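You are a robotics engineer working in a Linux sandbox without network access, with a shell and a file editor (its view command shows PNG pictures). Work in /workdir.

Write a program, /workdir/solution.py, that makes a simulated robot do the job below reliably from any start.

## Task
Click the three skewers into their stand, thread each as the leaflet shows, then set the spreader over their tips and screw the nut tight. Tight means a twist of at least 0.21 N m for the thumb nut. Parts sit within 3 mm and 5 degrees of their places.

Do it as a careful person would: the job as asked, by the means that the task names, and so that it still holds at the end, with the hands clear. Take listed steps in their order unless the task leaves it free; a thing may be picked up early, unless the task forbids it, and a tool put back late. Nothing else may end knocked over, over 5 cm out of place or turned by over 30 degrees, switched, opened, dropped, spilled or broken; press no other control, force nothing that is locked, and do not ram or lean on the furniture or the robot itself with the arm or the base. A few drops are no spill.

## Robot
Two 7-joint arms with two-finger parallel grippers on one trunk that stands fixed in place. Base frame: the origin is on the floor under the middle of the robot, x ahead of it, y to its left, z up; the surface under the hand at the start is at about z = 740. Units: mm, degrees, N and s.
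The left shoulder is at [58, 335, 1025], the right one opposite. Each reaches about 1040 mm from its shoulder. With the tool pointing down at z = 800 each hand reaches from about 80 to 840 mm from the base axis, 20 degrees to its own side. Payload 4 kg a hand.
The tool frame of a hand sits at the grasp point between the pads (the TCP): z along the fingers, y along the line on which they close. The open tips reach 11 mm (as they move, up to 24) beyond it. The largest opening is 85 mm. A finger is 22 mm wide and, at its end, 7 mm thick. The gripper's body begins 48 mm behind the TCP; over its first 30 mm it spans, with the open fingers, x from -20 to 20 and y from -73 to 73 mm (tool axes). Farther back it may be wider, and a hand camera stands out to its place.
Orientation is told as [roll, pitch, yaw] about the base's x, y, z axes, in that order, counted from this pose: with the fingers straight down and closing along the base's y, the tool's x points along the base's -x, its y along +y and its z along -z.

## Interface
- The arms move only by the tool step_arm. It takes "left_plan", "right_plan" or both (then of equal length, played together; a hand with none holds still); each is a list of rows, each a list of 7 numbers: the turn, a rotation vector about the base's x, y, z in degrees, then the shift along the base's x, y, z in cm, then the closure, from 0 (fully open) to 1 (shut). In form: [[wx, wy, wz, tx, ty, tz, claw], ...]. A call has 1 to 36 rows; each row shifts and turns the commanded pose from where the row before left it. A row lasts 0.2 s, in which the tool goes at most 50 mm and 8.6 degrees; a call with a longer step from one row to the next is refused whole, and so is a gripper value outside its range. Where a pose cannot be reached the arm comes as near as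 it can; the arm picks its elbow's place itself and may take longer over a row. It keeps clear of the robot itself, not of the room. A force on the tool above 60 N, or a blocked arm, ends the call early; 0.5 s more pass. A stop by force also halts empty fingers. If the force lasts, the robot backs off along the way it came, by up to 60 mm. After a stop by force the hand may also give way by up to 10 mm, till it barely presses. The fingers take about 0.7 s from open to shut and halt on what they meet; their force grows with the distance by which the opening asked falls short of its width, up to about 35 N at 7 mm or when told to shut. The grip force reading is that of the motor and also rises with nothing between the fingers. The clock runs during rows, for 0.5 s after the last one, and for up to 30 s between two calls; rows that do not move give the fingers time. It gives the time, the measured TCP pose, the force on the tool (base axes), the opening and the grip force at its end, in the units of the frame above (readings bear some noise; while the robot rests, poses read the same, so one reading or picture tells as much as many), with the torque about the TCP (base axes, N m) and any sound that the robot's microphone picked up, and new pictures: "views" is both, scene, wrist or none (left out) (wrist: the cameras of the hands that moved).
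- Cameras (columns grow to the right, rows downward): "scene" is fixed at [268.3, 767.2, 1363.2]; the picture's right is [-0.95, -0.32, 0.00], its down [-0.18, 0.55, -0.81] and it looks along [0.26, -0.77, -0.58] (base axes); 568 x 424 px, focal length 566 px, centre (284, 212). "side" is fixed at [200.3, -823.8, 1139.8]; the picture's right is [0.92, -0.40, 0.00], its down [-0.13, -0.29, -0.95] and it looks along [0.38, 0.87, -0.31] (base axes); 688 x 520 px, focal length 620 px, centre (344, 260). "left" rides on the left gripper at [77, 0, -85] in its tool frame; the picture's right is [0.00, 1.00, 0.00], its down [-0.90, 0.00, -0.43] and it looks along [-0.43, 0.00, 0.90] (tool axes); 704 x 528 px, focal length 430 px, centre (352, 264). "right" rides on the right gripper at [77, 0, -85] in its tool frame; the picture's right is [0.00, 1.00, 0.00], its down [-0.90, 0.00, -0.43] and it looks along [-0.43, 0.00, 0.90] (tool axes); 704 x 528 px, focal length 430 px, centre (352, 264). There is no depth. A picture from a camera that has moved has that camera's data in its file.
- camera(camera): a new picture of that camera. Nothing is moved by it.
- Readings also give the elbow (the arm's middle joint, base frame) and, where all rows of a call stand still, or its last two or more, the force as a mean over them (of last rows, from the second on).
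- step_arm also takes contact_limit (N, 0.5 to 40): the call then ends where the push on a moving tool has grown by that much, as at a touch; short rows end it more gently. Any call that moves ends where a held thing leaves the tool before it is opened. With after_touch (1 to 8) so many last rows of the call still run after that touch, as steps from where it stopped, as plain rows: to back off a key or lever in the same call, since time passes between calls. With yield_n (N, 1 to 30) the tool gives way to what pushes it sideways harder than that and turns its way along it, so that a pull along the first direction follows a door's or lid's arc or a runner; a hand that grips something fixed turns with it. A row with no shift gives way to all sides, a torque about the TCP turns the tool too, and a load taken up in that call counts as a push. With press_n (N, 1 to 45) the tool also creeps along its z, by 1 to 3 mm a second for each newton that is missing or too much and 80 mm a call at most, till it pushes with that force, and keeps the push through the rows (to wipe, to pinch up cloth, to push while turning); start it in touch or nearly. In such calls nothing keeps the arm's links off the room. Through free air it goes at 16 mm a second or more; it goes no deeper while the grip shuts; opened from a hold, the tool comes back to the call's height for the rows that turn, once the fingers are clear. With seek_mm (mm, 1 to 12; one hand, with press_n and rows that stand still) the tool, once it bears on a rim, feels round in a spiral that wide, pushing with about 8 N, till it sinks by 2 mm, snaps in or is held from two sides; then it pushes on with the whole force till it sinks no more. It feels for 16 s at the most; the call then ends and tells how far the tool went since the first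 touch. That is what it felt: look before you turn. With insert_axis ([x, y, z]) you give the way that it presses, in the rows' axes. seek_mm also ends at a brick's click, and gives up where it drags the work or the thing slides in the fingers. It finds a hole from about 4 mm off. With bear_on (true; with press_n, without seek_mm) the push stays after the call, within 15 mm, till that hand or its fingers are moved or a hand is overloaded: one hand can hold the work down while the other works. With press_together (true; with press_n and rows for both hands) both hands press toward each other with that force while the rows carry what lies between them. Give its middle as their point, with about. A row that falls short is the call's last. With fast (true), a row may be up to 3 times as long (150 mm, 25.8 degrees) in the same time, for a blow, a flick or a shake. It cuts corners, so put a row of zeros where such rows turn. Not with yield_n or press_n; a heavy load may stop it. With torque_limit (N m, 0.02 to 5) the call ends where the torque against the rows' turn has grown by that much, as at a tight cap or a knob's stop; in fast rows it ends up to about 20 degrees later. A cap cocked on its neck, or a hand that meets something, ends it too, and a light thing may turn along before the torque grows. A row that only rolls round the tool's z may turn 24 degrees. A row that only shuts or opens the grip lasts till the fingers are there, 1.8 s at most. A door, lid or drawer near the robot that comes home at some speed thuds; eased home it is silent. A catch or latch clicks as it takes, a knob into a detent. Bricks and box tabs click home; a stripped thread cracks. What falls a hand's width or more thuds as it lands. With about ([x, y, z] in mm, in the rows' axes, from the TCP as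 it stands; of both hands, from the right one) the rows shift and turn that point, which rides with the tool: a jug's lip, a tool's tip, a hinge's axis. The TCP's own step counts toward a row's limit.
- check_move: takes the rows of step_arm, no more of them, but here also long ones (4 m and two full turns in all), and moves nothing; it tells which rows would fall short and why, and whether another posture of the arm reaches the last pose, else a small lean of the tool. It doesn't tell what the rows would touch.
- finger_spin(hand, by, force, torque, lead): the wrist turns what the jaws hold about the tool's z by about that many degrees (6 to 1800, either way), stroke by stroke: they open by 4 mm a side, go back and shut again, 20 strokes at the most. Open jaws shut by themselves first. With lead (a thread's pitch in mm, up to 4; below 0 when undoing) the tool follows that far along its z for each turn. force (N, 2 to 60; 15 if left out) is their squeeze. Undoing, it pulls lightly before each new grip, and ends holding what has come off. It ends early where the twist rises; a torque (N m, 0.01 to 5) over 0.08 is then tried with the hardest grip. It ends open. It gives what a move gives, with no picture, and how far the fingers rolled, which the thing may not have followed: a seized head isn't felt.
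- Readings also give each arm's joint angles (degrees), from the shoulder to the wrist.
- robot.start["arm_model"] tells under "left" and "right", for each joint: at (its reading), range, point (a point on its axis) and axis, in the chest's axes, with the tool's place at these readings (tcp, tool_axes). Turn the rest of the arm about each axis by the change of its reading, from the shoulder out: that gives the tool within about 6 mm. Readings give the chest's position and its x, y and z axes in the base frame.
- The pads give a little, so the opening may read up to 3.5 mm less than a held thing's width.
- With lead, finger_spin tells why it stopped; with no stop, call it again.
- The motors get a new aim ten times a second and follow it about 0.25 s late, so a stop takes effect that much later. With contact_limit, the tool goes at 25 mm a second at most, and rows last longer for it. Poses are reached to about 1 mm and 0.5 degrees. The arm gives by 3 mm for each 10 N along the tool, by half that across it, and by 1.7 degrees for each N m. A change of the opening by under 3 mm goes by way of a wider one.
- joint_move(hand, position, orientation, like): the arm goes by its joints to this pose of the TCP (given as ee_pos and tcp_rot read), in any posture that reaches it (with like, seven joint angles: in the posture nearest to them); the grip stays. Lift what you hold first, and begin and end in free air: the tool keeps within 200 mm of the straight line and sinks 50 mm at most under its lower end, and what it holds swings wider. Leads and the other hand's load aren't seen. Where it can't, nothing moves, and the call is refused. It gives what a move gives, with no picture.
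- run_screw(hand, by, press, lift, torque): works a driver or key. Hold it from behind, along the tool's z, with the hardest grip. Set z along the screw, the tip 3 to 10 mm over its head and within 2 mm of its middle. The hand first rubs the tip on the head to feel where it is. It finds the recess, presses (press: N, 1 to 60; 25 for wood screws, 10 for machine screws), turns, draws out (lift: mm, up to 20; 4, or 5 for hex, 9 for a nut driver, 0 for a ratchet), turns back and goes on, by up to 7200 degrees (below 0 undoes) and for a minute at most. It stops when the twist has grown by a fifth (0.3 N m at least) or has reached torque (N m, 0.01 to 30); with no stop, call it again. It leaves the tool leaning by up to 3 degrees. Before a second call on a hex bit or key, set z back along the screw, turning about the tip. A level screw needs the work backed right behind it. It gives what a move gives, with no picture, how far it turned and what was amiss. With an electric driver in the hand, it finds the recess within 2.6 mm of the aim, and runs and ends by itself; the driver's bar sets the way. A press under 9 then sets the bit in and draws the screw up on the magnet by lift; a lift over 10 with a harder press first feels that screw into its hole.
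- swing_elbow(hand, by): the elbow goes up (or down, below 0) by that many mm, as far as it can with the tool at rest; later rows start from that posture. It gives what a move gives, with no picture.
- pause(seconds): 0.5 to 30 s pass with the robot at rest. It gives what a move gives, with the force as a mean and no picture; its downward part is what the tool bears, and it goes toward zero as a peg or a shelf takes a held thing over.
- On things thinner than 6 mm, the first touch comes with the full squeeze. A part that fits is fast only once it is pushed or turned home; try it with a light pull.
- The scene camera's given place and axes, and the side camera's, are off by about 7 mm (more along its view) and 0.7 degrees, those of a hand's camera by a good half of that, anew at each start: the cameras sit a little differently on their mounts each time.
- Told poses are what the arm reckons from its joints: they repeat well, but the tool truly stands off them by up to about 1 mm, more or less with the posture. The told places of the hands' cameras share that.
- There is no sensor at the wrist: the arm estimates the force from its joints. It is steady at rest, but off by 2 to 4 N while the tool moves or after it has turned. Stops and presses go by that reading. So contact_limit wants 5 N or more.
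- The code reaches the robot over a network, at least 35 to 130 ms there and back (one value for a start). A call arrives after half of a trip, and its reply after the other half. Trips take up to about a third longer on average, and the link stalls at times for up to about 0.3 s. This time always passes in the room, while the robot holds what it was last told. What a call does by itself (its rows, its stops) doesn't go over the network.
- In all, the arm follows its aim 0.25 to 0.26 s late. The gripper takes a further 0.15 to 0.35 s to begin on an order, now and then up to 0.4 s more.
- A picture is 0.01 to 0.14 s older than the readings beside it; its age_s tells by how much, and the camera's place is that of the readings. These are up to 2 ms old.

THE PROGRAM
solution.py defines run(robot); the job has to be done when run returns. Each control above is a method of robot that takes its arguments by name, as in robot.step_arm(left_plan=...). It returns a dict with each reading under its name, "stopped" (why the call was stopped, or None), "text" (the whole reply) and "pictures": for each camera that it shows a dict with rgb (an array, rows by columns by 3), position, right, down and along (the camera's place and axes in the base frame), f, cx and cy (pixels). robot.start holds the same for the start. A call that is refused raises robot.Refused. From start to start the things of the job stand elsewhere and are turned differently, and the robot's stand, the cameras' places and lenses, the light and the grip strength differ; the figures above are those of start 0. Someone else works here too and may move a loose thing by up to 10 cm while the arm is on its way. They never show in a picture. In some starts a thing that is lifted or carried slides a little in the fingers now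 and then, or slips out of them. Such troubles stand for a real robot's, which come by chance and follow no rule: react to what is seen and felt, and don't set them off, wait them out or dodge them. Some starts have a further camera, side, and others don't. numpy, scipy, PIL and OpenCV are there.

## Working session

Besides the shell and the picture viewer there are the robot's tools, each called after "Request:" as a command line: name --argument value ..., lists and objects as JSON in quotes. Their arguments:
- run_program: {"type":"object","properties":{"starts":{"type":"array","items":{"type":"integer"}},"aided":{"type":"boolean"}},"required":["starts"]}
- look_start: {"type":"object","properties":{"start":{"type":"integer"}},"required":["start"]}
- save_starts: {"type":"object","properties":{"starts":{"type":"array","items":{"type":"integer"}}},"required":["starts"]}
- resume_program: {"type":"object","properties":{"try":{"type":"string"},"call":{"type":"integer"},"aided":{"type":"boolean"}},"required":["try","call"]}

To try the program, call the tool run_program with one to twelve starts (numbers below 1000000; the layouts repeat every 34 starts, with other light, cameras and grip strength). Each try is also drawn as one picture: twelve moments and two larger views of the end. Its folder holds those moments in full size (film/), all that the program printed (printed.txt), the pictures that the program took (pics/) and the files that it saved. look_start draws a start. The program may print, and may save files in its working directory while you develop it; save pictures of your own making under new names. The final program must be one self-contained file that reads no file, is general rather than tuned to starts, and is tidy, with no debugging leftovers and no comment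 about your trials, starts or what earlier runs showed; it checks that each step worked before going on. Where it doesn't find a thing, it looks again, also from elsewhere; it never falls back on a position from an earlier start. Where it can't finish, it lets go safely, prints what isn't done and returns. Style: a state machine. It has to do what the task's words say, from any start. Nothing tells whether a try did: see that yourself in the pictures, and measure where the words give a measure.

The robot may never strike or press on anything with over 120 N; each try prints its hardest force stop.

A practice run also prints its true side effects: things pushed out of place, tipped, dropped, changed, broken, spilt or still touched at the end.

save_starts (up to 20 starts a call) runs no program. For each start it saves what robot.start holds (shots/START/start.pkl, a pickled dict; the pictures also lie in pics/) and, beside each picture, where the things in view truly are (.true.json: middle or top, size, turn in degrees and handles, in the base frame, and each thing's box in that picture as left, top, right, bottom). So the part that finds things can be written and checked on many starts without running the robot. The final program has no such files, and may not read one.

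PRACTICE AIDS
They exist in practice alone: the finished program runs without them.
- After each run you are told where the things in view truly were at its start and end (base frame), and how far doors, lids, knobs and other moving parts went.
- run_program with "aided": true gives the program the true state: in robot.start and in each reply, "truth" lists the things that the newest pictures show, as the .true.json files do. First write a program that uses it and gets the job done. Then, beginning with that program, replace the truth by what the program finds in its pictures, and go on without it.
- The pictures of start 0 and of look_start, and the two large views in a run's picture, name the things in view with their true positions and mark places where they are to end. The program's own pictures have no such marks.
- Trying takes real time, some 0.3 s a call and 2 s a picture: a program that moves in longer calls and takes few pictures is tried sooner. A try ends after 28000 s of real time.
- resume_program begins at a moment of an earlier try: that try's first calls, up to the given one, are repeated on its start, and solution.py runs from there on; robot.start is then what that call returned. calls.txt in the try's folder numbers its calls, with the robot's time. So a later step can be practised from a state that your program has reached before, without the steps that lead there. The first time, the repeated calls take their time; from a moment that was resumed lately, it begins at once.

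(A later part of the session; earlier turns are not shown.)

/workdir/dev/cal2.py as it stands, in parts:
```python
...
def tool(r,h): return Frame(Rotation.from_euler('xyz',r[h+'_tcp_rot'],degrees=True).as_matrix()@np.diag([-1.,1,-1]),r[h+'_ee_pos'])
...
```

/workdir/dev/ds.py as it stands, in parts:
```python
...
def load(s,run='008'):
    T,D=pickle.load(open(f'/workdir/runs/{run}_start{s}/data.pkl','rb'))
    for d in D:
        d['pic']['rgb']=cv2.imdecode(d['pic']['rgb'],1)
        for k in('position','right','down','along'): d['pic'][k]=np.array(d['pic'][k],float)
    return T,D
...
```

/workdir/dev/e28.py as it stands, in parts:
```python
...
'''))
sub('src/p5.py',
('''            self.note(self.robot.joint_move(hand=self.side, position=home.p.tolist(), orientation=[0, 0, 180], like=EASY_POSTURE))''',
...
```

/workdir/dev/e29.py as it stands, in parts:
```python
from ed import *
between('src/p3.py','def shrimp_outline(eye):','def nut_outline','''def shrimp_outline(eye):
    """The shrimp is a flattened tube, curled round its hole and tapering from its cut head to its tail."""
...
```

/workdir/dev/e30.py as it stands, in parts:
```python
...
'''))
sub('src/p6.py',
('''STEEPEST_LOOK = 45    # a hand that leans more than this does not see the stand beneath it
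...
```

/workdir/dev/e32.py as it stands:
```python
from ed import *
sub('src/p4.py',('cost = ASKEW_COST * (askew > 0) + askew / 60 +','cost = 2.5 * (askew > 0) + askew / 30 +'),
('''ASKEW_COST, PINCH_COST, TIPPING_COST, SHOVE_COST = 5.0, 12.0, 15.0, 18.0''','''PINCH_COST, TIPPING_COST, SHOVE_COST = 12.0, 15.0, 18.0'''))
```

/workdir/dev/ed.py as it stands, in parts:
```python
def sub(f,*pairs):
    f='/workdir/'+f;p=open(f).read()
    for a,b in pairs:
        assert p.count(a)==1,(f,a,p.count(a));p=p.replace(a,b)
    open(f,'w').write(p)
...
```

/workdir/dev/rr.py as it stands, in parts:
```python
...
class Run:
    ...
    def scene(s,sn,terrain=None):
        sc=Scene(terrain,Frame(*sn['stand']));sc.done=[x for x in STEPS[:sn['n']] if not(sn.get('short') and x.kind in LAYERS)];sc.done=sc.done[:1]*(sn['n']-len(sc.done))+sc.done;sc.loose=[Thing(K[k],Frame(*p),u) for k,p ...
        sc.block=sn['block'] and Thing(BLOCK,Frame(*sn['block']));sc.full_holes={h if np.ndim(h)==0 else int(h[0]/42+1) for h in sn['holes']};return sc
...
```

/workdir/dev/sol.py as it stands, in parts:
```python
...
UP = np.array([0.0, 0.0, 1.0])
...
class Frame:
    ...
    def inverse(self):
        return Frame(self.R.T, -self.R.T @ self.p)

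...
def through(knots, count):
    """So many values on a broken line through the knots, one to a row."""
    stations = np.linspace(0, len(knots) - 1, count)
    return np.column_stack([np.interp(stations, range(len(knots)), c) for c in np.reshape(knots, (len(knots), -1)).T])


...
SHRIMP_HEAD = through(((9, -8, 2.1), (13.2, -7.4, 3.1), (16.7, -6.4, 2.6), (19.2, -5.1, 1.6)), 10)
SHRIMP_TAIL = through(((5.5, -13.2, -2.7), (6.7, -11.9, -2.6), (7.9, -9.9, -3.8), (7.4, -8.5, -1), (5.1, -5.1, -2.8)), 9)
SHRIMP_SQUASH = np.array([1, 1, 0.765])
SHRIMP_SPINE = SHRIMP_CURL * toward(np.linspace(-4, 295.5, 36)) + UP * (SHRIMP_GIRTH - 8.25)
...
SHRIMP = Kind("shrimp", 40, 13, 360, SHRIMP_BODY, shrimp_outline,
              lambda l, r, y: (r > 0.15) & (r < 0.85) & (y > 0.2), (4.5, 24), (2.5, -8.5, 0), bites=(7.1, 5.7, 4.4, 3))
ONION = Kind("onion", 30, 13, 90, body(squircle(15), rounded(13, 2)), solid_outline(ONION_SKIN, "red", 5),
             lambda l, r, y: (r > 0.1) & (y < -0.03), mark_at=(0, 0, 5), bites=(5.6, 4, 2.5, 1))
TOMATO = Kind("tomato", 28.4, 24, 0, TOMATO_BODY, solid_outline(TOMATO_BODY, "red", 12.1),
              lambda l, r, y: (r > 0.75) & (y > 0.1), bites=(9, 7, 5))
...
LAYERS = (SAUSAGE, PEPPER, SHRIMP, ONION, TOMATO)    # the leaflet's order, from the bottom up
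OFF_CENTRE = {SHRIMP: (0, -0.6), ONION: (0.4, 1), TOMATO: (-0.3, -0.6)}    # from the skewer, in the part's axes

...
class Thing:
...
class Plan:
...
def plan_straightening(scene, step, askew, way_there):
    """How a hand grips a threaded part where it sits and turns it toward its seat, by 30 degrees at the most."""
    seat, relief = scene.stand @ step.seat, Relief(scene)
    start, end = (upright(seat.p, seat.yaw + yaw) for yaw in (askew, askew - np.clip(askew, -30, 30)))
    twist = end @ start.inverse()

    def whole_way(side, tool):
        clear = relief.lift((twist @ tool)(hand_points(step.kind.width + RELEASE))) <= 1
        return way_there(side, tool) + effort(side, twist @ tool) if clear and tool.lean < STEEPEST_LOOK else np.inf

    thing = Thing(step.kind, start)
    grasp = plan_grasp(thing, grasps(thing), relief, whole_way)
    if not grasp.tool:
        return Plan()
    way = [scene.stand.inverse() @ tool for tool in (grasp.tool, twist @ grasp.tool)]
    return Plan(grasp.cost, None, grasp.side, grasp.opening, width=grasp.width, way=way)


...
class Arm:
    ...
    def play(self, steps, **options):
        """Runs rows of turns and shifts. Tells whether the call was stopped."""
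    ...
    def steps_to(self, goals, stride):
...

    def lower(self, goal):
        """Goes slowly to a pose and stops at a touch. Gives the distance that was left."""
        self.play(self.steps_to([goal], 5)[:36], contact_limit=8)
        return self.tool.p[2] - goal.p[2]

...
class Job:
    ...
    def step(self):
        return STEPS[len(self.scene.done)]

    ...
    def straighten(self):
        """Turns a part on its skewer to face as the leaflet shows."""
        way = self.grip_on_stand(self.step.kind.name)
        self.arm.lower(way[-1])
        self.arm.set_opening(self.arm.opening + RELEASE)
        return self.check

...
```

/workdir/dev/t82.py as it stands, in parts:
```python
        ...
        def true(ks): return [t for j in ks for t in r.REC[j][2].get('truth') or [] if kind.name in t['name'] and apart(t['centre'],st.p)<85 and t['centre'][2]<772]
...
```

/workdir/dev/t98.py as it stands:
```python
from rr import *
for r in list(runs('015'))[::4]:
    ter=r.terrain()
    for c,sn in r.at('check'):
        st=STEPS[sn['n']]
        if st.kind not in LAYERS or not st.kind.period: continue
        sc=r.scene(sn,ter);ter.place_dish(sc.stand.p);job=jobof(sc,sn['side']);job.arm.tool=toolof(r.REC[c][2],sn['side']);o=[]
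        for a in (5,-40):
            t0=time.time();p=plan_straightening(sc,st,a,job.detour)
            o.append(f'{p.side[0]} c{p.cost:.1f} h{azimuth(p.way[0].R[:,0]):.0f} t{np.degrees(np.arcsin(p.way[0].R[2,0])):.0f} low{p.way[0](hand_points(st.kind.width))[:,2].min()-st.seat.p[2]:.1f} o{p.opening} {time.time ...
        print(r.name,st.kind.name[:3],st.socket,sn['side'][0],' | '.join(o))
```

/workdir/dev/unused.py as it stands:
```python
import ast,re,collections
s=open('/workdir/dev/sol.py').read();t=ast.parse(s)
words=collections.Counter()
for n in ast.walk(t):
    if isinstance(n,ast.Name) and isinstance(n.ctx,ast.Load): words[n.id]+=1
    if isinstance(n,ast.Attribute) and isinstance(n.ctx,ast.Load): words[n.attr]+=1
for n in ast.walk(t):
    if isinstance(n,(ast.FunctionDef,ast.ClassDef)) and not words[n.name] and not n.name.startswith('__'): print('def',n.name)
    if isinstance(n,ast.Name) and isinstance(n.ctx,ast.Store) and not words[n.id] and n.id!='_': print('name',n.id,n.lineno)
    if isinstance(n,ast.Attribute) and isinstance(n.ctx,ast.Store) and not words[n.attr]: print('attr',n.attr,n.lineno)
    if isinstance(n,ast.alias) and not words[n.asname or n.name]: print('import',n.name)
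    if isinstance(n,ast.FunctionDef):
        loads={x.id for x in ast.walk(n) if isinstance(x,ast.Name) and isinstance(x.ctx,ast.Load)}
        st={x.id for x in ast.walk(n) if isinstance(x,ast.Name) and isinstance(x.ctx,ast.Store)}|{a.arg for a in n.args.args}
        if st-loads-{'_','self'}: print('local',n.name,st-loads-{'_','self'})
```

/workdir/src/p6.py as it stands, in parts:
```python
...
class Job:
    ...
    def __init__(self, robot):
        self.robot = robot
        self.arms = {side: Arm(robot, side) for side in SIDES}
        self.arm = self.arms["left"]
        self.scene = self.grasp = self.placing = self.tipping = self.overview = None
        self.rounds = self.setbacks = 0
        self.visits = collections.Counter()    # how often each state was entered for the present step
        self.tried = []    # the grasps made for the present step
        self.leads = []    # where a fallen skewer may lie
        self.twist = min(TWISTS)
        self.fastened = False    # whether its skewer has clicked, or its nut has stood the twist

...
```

View /workdir/view/a.png

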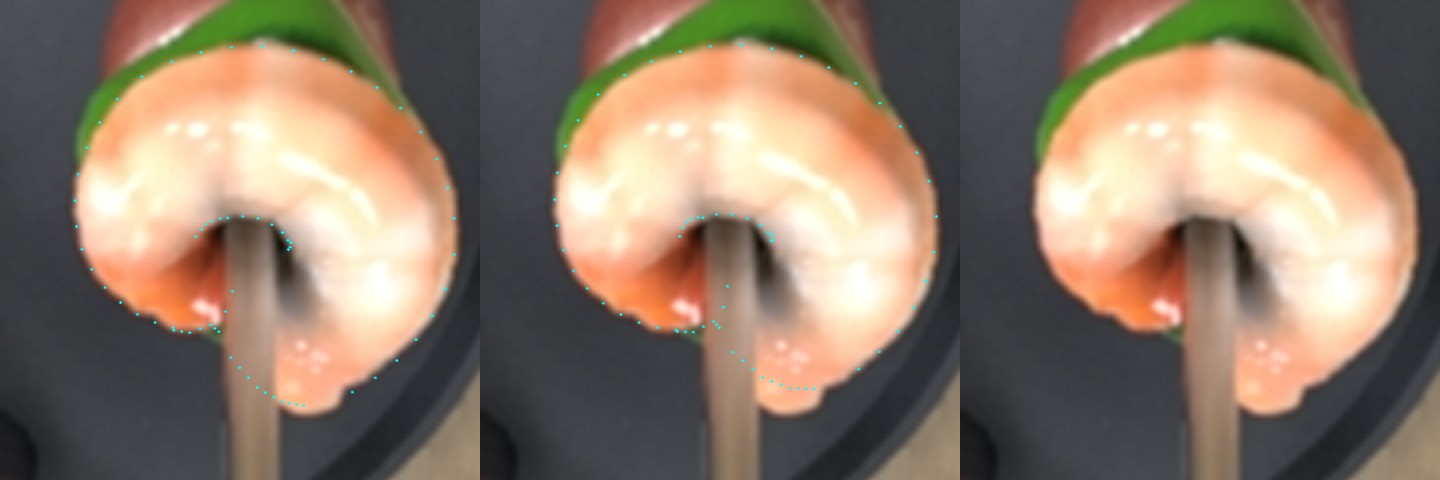

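```bash
cd /workdir; for s in 402 403 404 405 406 408 410 411 412 413; do echo "--- $s"; grep -h -A13 "== straighten" runs/020_start$s/log.txt | grep -v "^--" | awk '/== straighten/{printf "%s %s ",$3,$4} /straightening/{printf "%s", $0; n=0} /^   #/{n++; if(n==5||n==6){for(i=1;i<=NF;i++) if($i=="op") printf " op%s",$(i+1)}} /find_seated/{s=$0; sub(/.*TRUE/,"",s); sub(/\| fits.*/,"",s); gsub(/\[[^]]*\]/,"",s); print " =>" s}' ; done | cut -c1-250
```

```text
--- 402
[9 shrimp]   straightening right cost 8.8 by 13.5 tool [54.7 -1.7 82.1] yaw 166.5 lean 30.0 to 167 open 66 op39.6 op39.6 => green pepper sy-122.0t0 curled shrimpy-121.0t0 ->  yaw -91.8 lean 1.1 
[10 shrimp]   straightening left cost 7.9 by -11.1 tool [-28.   48.6  82.1] yaw 131.1 lean 30.0 to -49 open 66 op66.0 op39.6--- 403
[6 pepper]   straightening left cost 7.1 by -10.5 tool [52.6  7.4 72.9] yaw 85.5 lean 40.0 to -95 open 47 op34.0 op34.0 => sausage roundy-15.0t0 green pepper sy-92.0t0 ->  yaw -91.0 lean 0.1 
[9 shrimp]   straightening left cost 13.5 by -11.3 tool [54.9  6.7 81.2] yaw 86.3 lean 40.0 to -94 open 52 op38.0 op38.0 => green pepper sy-93.0t0 curled shrimpy-91.0t0 ->  yaw -90.6 lean 0.1 
[10 shrimp]   straightening left cost 7.7 by 9.5 tool [-26.1  48.2  82.1] yaw 110.5 lean 30.0 to -69 open 66 op66.0 op39.5[11 shrimp]   straightening right cost 8.3 by 23.2 tool [-29.7 -46.8  82.1] yaw -143.2 lean 30.0 to 37 open 66 op39.5 op39.5 => 
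--- 404
[6 pepper]   straightening left cost 7.1 by -10.5 tool [52.6  7.4 72.9] yaw 85.5 lean 40.0 to -94 open 47 op32.9 op32.9 => sausage roundy-100.0t0 green pepper sy-97.0t0 ->  yaw -96.4 lean 0.1 
[6 pepper]   straightening left cost 6.6 by 6.4 tool [53.6  4.1 73.8] yaw 68.6 lean 30.0 to -111 open 61 op32.9 op32.9 => sausage roundy-96.0t0 green pepper sy-96.0t0 ->  yaw -96.0 lean 0.2 
[6 pepper]   straightening left cost 6.7 by 6.0 tool [53.6  4.1 73.8] yaw 69.0 lean 30.0 to -111 open 53 op32.5 op32.5 => sausage roundy-96.0t0 green pepper sy-101.0t0 ->  yaw -101.0 lean 0.2 
[6 pepper]   straightening right cost 6.9 by 11.0 tool [52.5 -7.4 72.9] yaw -86.0 lean 40.0 to 94 open 47 op46.8 op34.1[7 pepper]   straightening left cost 2.1 by -10.7 tool [-28.9  48.4  73.8] yaw 130.7 lean 30.0 to -49 open 58 op31.9 op31.9 => saus
[10 shrimp]   straightening left cost 7.4 by -9.0 tool [-27.4  47.8  82.1] yaw 129.0 lean 30.0 to -51 open 66 op40.0 op40.0 => green pepper sy-153.0t0 curled shrimpy30.0t0 ->  yaw 31.4 lean 0.1 
[11 shrimp]   straightening right cost 7.4 by 7.8 tool [-29.1 -47.7  82.1] yaw -127.8 lean 30.0 to 52 open 66 op39.7 op39.7 => green pepper sy61.0t0 curled shrimpy150.0t0 ->  yaw 150.7 lean 0.2 
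[14 onion]   straightening right cost 0.1 by -11.6 tool [-27.9 -48.4  97.8] yaw -108.4 lean 20.0 to 72 open 56 op30.1 op30.1 => curled shrimpy150.0t0 red onion squay-119.0t7 ->  yaw 150.7 lean 0.2 
--- 405
[13 onion]   straightening left cost 0.1 by 7.0 tool [-27.2  48.9  97.8] yaw 113.0 lean 20.0 to -67 open 56 op30.4 op30.4 => curled shrimpy27.0t0 red onion squay-62.0t5 ->  yaw 117.9 lean 0.2 
--- 406
[7 pepper]   straightening left cost 2.2 by 9.0 tool [-27.6  49.2  73.8] yaw 111.0 lean 30.0 to -69 open 58 op32.0 op32.0 => sausage roundy-13.0t0 green pepper sy-150.0t0 ->  yaw 30.5 lean 0.3 
[9 shrimp]   straightening left cost 11.7 by 6.9 tool [56.2  1.9 82.1] yaw -126.9 lean 30.0 to -127 open 66 op38.4 op38.4 => green pepper sy-86.0t0 curled shrimpy-88.0t0 ->  yaw -76.2 lean 0.8 
[9 shrimp]   straightening left cost 11.1 by -13.8 tool [55.7  2.5 82.1] yaw -121.2 lean 30.0 to -121 open 66 op38.0 op38.0 => green pepper sy-87.0t0 curled shrimpy-101.0t0 ->  yaw -102.1 lean 1.2 
[9 shrimp]   straightening left cost 10.5 by 12.1 tool [56.3  1.5 82.1] yaw -132.1 lean 30.0 to -132 open 66 op38.4 op38.4 => green pepper sy-75.0t0 curled shrimpy-89.0t0 ->  yaw -90.6 lean 1.0 
[11 shrimp]   straightening right cost 7.2 by -6.0 tool [-28.4 -48.4  82.1] yaw -114.0 lean 30.0 to 66 open 66 op39.6 op39.6 => green pepper sy-120.0t0 curled shrimpy150.0t0 ->  yaw 150.2 lean 0.2 
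[14 onion]   straightening right cost 0.0 by -13.3 tool [-27.4 -47.   97.5] yaw -106.7 lean 10.0 to 73 open 56 op30.0 op30.0 => curled shrimpy149.0t0 red onion squay-120.0t7 ->  yaw 149.3 lean 0.9 
--- 408
[8 pepper]   straightening right cost 2.3 by 8.1 tool [-28.7 -48.5  73.8] yaw -128.1 lean 30.0 to 52 open 58 op32.0 op32.0 => sausage roundy33.0t0 green pepper sy150.0t0 ->  yaw 150.3 lean 0.1 
[14 onion]   straightening right cost 0.1 by 8.6 tool [-27.  -45.7  96.6] yaw -128.6 lean 0.0 open 56 op30.0 op30.0 => curled shrimpy149.0t0 red onion squay149.0t7 ->  yaw 151.2 lean 1.5 
--- 410
[9 shrimp]   straightening left cost 11.4 by -7.7 tool [55.5  2.9 82.1] yaw -112.3 lean 30.0 to -112 open 66 op38.5 op38.5 => green pepper sy91.0t0 curled shrimpy-88.0t0 ->  yaw -89.1 lean 0.4 
[10 shrimp]   straightening left cost 8.0 by -4.2 tool [-27.1  47.9  82.1] yaw 124.2 lean 30.0 to -56 open 66 op39.5 op39.5 => green pepper sy31.0t0 curled shrimpy31.0t0 ->  yaw 31.0 lean 0.1 
[12 onion]   straightening left cost 0.1 by -12.9 tool [51.8 -0.8 97.5] yaw -167.1 lean 10.0 to 13 open 56 op30.0 op30.0 => curled shrimpy-90.0t0 red onion squay2.0t7 ->  yaw -88.3 lean 1.0 
--- 411
[11 shrimp]   straightening right cost 7.8 by 7.6 tool [-29.1 -47.7  82.1] yaw -127.6 lean 30.0 to 52 open 66 op66.3 op39.8--- 412
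[7 pepper]   straightening left cost 2.1 by -7.8 tool [-28.7  48.5  73.8] yaw 127.8 lean 30.0 to -52 open 58 op31.9 op31.9 => sausage roundy44.0t0 green pepper sy119.0t0 ->  yaw 30.1 lean 0.4 
[11 shrimp]   straightening right cost 8.3 by 6.7 tool [-28.6 -46.9  82.1] yaw -126.7 lean 30.0 to 53 open 66 op39.6 op39.6 => green pepper sy63.0t0 curled shrimpy149.0t0 ->  yaw 150.8 lean 0.1 
[13 onion]   straightening left cost 0.0 by 11.1 tool [-26.1  46.2  96.6] yaw 108.9 lean 0.0 open 56 op29.9 op29.9 => curled shrimpy32.0t0 red onion squay30.0t5 ->  yaw 31.0 lean 1.5 
--- 413
[7 pepper]   straightening left cost 0.7 by -3.4 tool [-28.4  48.7  73.8] yaw 123.4 lean 30.0 to -57 open 58 op31.9 op31.9 => sausage roundy-85.0t0 green pepper sy114.0t0 ->  yaw 30.0 lean 0.5 
[8 pepper]   straightening right cost 2.1 by 6.6 tool [-28.7 -48.6  73.8] yaw -126.6 lean 30.0 to 53 open 58 op31.9 op31.9 => sausage roundy-155.0t0 green pepper sy55.0t0 ->  yaw 149.8 lean 0.1 
[9 shrimp]   straightening left cost 14.5 by -11.0 tool [54.9  6.7 81.2] yaw 86.0 lean 40.0 to -94 open 52 op37.6 op37.6 => green pepper sy-96.0t0 curled shrimpy-97.0t0 ->  yaw -90.8 lean 0.1 
[10 shrimp]   straightening left cost 8.5 by -30.0 tool [-29.1  46.   82.1] yaw 164.7 lean 30.0 to -15 open 66 op66.0 op39.6[10 shrimp]   straightening left cost 6.9 by -15.9 tool [-27.8  47.5  82.1] yaw 135.9 lean 30.0 to -44 open 66 op39.6 op39.6 =
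[12 onion]   straightening left cost 0.4 by -4.3 tool [51.7 -0.6 97.5] yaw -175.7 lean 10.0 to 4 open 56 op30.4 op30.4 => curled shrimpy-100.0t0 red onion squay173.0t7 ->  yaw -89.7 lean 0.6 
[14 onion]   straightening right cost 0.0 by -12.6 tool [-27.4 -47.   97.5] yaw -107.4 lean 10.0 to 73 open 56 op30.0 op30.0 => curled shrimpy142.0t0 red onion squay-124.0t8 ->  yaw 151.1 lean 0.8 
```

```bash
cd /workdir; ls start0 start0/pics pics | head -40; ls shots | head -5; ls shots/0 shots/0/pics; python -c "
import json
d=json.load(open('shots/0/pics/000_scene.true.json'))
print(type(d)); 
for t in (d if isinstance(d,list) else d.get('things',d)): print(t)
"
```

```text
pics:

start0:
pics

start0/pics:
000_left.json
000_left.png
000_right.json
000_right.png
000_scene.json
000_scene.png
000_side.json
000_side.png
0
1
10
11
12
shots/0:
pics
start.pkl

shots/0/pics:
000_left.json
000_left.png
000_left.true.json
000_right.json
000_right.png
000_right.true.json
000_scene.json
000_scene.png
000_scene.true.json
000_side.json
000_side.png
000_side.true.json
<class 'dict'>
{'name': 'skewer stand', 'centre': [581.0, 50.0, 817.0], 'size': [170.0, 170.0, 155.0], 'yaw': -90.0, 'tilt': 0, 'foot_top_z': [740.0, 895.0], 'box': [195, 175, 292, 283]}
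{'name': 'sausage round', 'centre': [362.0, 175.0, 750.0], 'size': [34.0, 34.0, 21.0], 'yaw': 7.0, 'tilt': 0, 'foot_top_z': [740.0, 761.0], 'box': [339, 314, 362, 338]}
{'name': 'sausage round', 'centre': [429.0, -69.0, 750.0], 'size': [34.0, 34.0, 21.0], 'yaw': -59.0, 'tilt': 0, 'foot_top_z': [740.0, 761.0], 'box': [335, 216, 354, 235]}
{'name': 'sausage round', 'centre': [504.0, 235.0, 756.0], 'size': [34.0, 34.0, 21.0], 'yaw': -27.0, 'tilt': 0, 'foot_top_z': [746.0, 767.0], 'box': [234, 317, 257, 342]}
{'name': 'green pepper square', 'centre': [443.0, 122.0, 745.0], 'size': [32.0, 32.0, 10.0], 'yaw': -179.0, 'tilt': 0, 'foot_top_z': [740.0, 750.0], 'box': [296, 284, 319, 303]}
{'name': 'green pepper square', 'centre': [621.0, 192.0, 751.0], 'size': [32.0, 32.0, 10.0], 'yaw': 79.0, 'tilt': 0, 'foot_top_z': [746.0, 756.0], 'box': [174, 285, 199, 305]}
{'name': 'green pepper square', 'centre': [400.0, 285.0, 745.0], 'size': [32.0, 32.0, 10.0], 'yaw': 18.0, 'tilt': 0, 'foot_top_z': [740.0, 750.0], 'box': [292, 368, 316, 391]}
{'name': 'curled shrimp', 'centre': [313.0, -33.0, 747.0], 'size': [40.0, 36.0, 13.0], 'yaw': -19.0, 'tilt': 0, 'foot_top_z': [740.0, 753.0], 'box': [393, 243, 416, 259]}
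{'name': 'curled shrimp', 'centre': [613.0, -137.0, 753.0], 'size': [40.0, 36.0, 13.0], 'yaw': -61.0, 'tilt': 0, 'foot_top_z': [746.0, 759.0], 'box': [254, 182, 273, 196]}
{'name': 'curled shrimp', 'centre': [427.0, 52.0, 747.0], 'size': [40.0, 36.0, 13.0], 'yaw': 80.0, 'tilt': 0, 'foot_top_z': [740.0, 753.0], 'box': [318, 259, 340, 276]}
{'name': 'red onion square', 'centre': [817.0, -274.0, 746.0], 'size': [30.0, 30.0, 13.0], 'yaw': 115.0, 'tilt': 0, 'foot_top_z': [740.0, 753.0], 'box': [194, 141, 208, 152]}
{'name': 'red onion square', 'centre': [487.0, -213.0, 746.0], 'size': [30.0, 30.0, 13.0], 'yaw': 22.0, 'tilt': 0, 'foot_top_z': [740.0, 753.0], 'box': [326, 177, 341, 189]}
{'name': 'red onion square', 'centre': [511.0, -69.0, 752.0], 'size': [30.0, 30.0, 13.0], 'yaw': 30.0, 'tilt': 0, 'foot_top_z': [746.0, 759.0], 'box': [293, 209, 311, 224]}
{'name': 'cherry tomato', 'centre': [715.0, -137.0, 758.0], 'size': [28.0, 28.0, 24.0], 'yaw': 69.0, 'tilt': 0, 'foot_top_z': [746.0, 770.0], 'box': [210, 171, 224, 186]}
{'name': 'cherry tomato', 'centre': [397.0, -134.0, 752.0], 'size': [28.0, 28.0, 24.0], 'yaw': 64.0, 'tilt': 0, 'foot_top_z': [740.0, 764.0], 'box': [361, 201, 376, 217]}
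{'name': 'cherry tomato', 'centre': [699.0, -71.0, 758.0], 'size': [28.0, 28.0, 24.0], 'yaw': -81.0, 'tilt': 0, 'foot_top_z': [746.0, 770.0], 'box': [203, 189, 218, 204]}
```

View /workdir/start0/pics/000_scene.png

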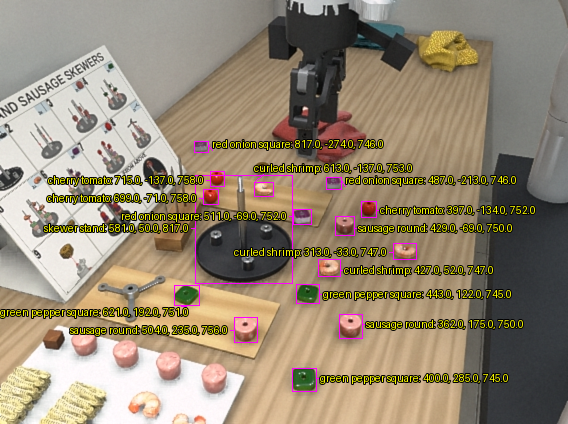

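```bash
cd /workdir; cp -r src src_v8; cd dev; cat ed.py; cat > e40.py <<'E'
from ed import *
sub('src/p3.py',
("OFF_CENTRE = {SHRIMP: (0, -0.6), ONION: (0.4, 1), TOMATO: (-0.3, -0.6)}","OFF_CENTRE = {SHRIMP: (0, -1.1), ONION: (0.5, 1.1), TOMATO: (-0.5, -1.1)}"),
("SHRIMP_TAIL = through(((5.5, -13.2, -2.7), (6.7, -11.9, -2.6), (7.9, -9.9, -3.8), (7.4, -8.5, -1), (5.1, -5.1, -2.8)), 9)",
 "SHRIMP_TAIL = through(((5.5, -13.2, -2.7), (6.7, -11.9, -2.6), (7.9, -9.9, -3.8),\n                       (7.4, -8.5, -1), (5.1, -5.1, -2.8)), 9)"))
sub('src/p4.py',
('''    """How a hand grips a threaded part where it sits and turns it toward its seat, by 30 degrees at the most."""''',
 '''    """How a hand lifts a threaded part off the one below and turns it toward its seat, by 30 degrees at the most."""'''),
("    thing = Thing(step.kind, start)\n","    thing = Thing(step.kind, start + UP * 1.5 * (step.kind is SHRIMP))    # so that the pads miss the pepper's corners\n"),
("""    way = [scene.stand.inverse() @ tool for tool in (grasp.tool, twist @ grasp.tool)]
    return Plan(grasp.cost, None, grasp.side, grasp.opening, width=grasp.width, way=way)""",
"""    first, last = (scene.stand.inverse() @ tool for tool in (grasp.tool, twist @ grasp.tool))
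    way = [first, first + UP * 3, last + UP * 3, last + UP]
    return Plan(grasp.cost, None, grasp.side, grasp.opening, width=grasp.width, way=way)"""))
sub('src/p6.py',
("""        self.arm.lower(way[-1])
""","""        self.arm.lower(*way[1:])
"""))
sub('src/p5.py',
('''    def lower(self, goal):
        """Goes slowly to a pose and stops at a touch. Gives the distance that was left."""
        self.play(self.steps_to([goal], 5)[:36], contact_limit=8)
        return self.tool.p[2] - goal.p[2]''',
'''    def lower(self, *goals):
        """Goes slowly by way of these poses and stops at a touch. Gives the height that was left."""
        self.play(self.steps_to(goals, 5)[:36], contact_limit=8)
        return self.tool.p[2] - goals[-1].p[2]'''))
E
python e40.py; cd ..; sh build.sh; cat build.sh; awk 'length>120' dev/sol.py; cd dev; python t98.py 2>&1 | tail -30
```

```text
def sub(f,*pairs):
    f='/workdir/'+f;p=open(f).read()
    for a,b in pairs:
        assert p.count(a)==1,(f,a,p.count(a));p=p.replace(a,b)
    open(f,'w').write(p)
def between(f,a,b,new):
    f='/workdir/'+f;p=open(f).read();i=p.index(a);j=p.index(b,i+1) if b else len(p)
    open(f,'w').write(p[:i]+new+p[j:])
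cd /workdir; cat src/p[0-9]*.py > dev/sol.py
if [ "$1" = dev ]; then (cat dev/sol.py; echo "DROP={}; STOP=20; SPECIAL={}; MODES={}; CAP=1700; FORCE=0; ASKEW=0; RANGE=(15,65); $2"; cat dev/devtail.py) > solution.py; fi
if [ "$1" = final ]; then cp dev/sol.py solution.py; fi
306 pep 0 l r c5.5 h110 t40 low-4.3 o47 0.6s | l c4.1 h-130 t30 low-4.6 o58 0.2s
306 pep 1 l l c2.6 h-55 t30 low-4.6 o58 0.1s | l c2.4 h-100 t30 low-4.6 o58 0.1s
306 pep 2 l r c3.0 h65 t30 low-4.6 o58 0.1s | r c3.0 h110 t40 low-4.3 o58 0.1s
306 shr 0 r l c11.4 h-115 t30 low-5.6 o66 1.2s | l c12.8 h-130 t30 low-5.6 o66 1.1s
306 shr 1 l l c7.7 h-55 t30 low-5.6 o66 0.2s | l c7.6 h-100 t30 low-5.6 o66 0.2s
306 shr 2 l r c8.1 h65 t30 low-5.6 o66 0.2s | l c8.6 h20 t30 low-5.6 o66 0.3s
306 oni 0 l l c0.1 h5 t10 low-5.7 o56 0.3s | l c0.7 h-40 t0 low-5.6 o56 0.1s
306 oni 1 r l c1.0 h-55 t0 low-5.6 o56 0.1s | l c1.2 h-100 t0 low-5.6 o56 0.1s
306 oni 2 r r c0.1 h65 t10 low-5.7 o56 0.0s | r c0.5 h20 t10 low-5.7 o56 0.1s
316 pep 0 l r c5.5 h110 t40 low-4.3 o47 0.3s | l c4.7 h-130 t40 low-4.3 o58 0.2s
316 pep 1 l l c2.6 h-55 t30 low-4.6 o58 0.1s | l c2.4 h-100 t30 low-4.6 o58 0.1s
316 pep 2 l r c2.0 h65 t30 low-4.6 o58 0.1s | r c2.5 h20 t30 low-4.6 o58 0.1s
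316 shr 0 r l c11.4 h-115 t30 low-5.6 o66 0.8s | l c12.9 h-130 t30 low-5.6 o66 0.9s
316 shr 1 r l c8.4 h-55 t30 low-5.6 o66 0.2s | l c8.0 h-100 t30 low-5.6 o66 0.2s
316 shr 2 r r c7.4 h65 t30 low-5.6 o66 0.1s | r c8.1 h20 t30 low-5.6 o66 0.2s
316 oni 0 l l c0.1 h5 t10 low-5.7 o56 0.0s | l c0.7 h-40 t0 low-5.6 o56 0.0s
316 oni 1 l l c0.2 h-55 t20 low-5.7 o56 0.0s | l c0.7 h-100 t0 low-5.6 o56 0.1s
316 oni 2 r r c0.1 h65 t0 low-5.6 o56 0.0s | r c0.5 h20 t10 low-5.7 o56 0.0s
325 pep 0 r r c5.8 h110 t30 low-4.6 o53 0.3s | l c4.7 h-130 t30 low-4.6 o58 0.2s
325 pep 1 l l c2.5 h-55 t30 low-4.6 o58 0.1s | l c2.2 h-100 t30 low-4.6 o58 0.1s
325 pep 2 r r c0.9 h65 t30 low-4.6 o58 0.0s | r c2.4 h20 t30 low-4.6 o58 0.1s
325 shr 0 r l c12.1 h-115 t40 low-5.3 o58 0.9s | r c13.8 h95 t40 low-5.3 o52 0.9s
325 shr 1 r l c8.4 h-55 t30 low-5.6 o66 0.2s | l c7.9 h-100 t30 low-5.6 o66 0.2s
325 shr 2 r r c7.3 h65 t30 low-5.6 o66 0.1s | r c8.5 h20 t30 low-5.6 o66 0.2s
325 oni 0 r r c0.1 h5 t10 low-5.7 o56 0.0s | r c0.8 h-40 t0 low-5.6 o56 0.1s
325 oni 1 r l c1.0 h-55 t10 low-5.7 o56 0.1s | r c0.8 h80 t0 low-5.6 o56 0.1s
325 oni 2 r r c0.0 h65 t0 low-5.6 o56 0.0s | r c0.5 h20 t0 low-5.6 o56 0.0s
```

```bash
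cd /workdir; sh build.sh dev "ASKEW=0.16; SPECIAL={7:0.2,13:0.25,16:0.2}; RANGE=(15,40); CAP=2200"; cd dev; python unused.py; timeout 500 python mock.py 17 2>&1 | tail -5
```

```text
attr tipping 1576
shr0l c0.6 h90 t0 d10 | shr1l c0.8 h-90 t0 d10 | shr2r c0.8 h-90 t10 d10 | 17 cpu 29 time 581 calls 324 worst 1.00 [582.59  53.16 740.  ] -0.9246653005378676
```

```bash
cd /workdir; grep -n "self.tipping" src/*.py; sed -i 's/self.scene = self.grasp = self.placing = self.tipping = self.overview = None/self.scene = self.grasp = self.placing = self.overview = None/' src/p6.py; grep -n "way\[1:\]\|OFF_CENTRE =" src/*.py; sh build.sh dev "ASKEW=0.16; SPECIAL={7:0.2,13:0.25,16:0.2}; RANGE=(15,40); CAP=2200"; cd dev; python unused.py; python -c "import ast;ast.parse(open('../solution.py').read())"; ls ../runs | tail -3
```

```text
src/p6.py:20:        self.scene = self.grasp = self.placing = self.tipping = self.overview = None
src/p3.py:163:OFF_CENTRE = {SHRIMP: (0, -1.1), ONION: (0.5, 1.1), TOMATO: (-0.5, -1.1)}    # from the skewer, in the part's axes
src/p6.py:382:        self.arm.lower(*way[1:])
020_start411
020_start412
020_start413
```

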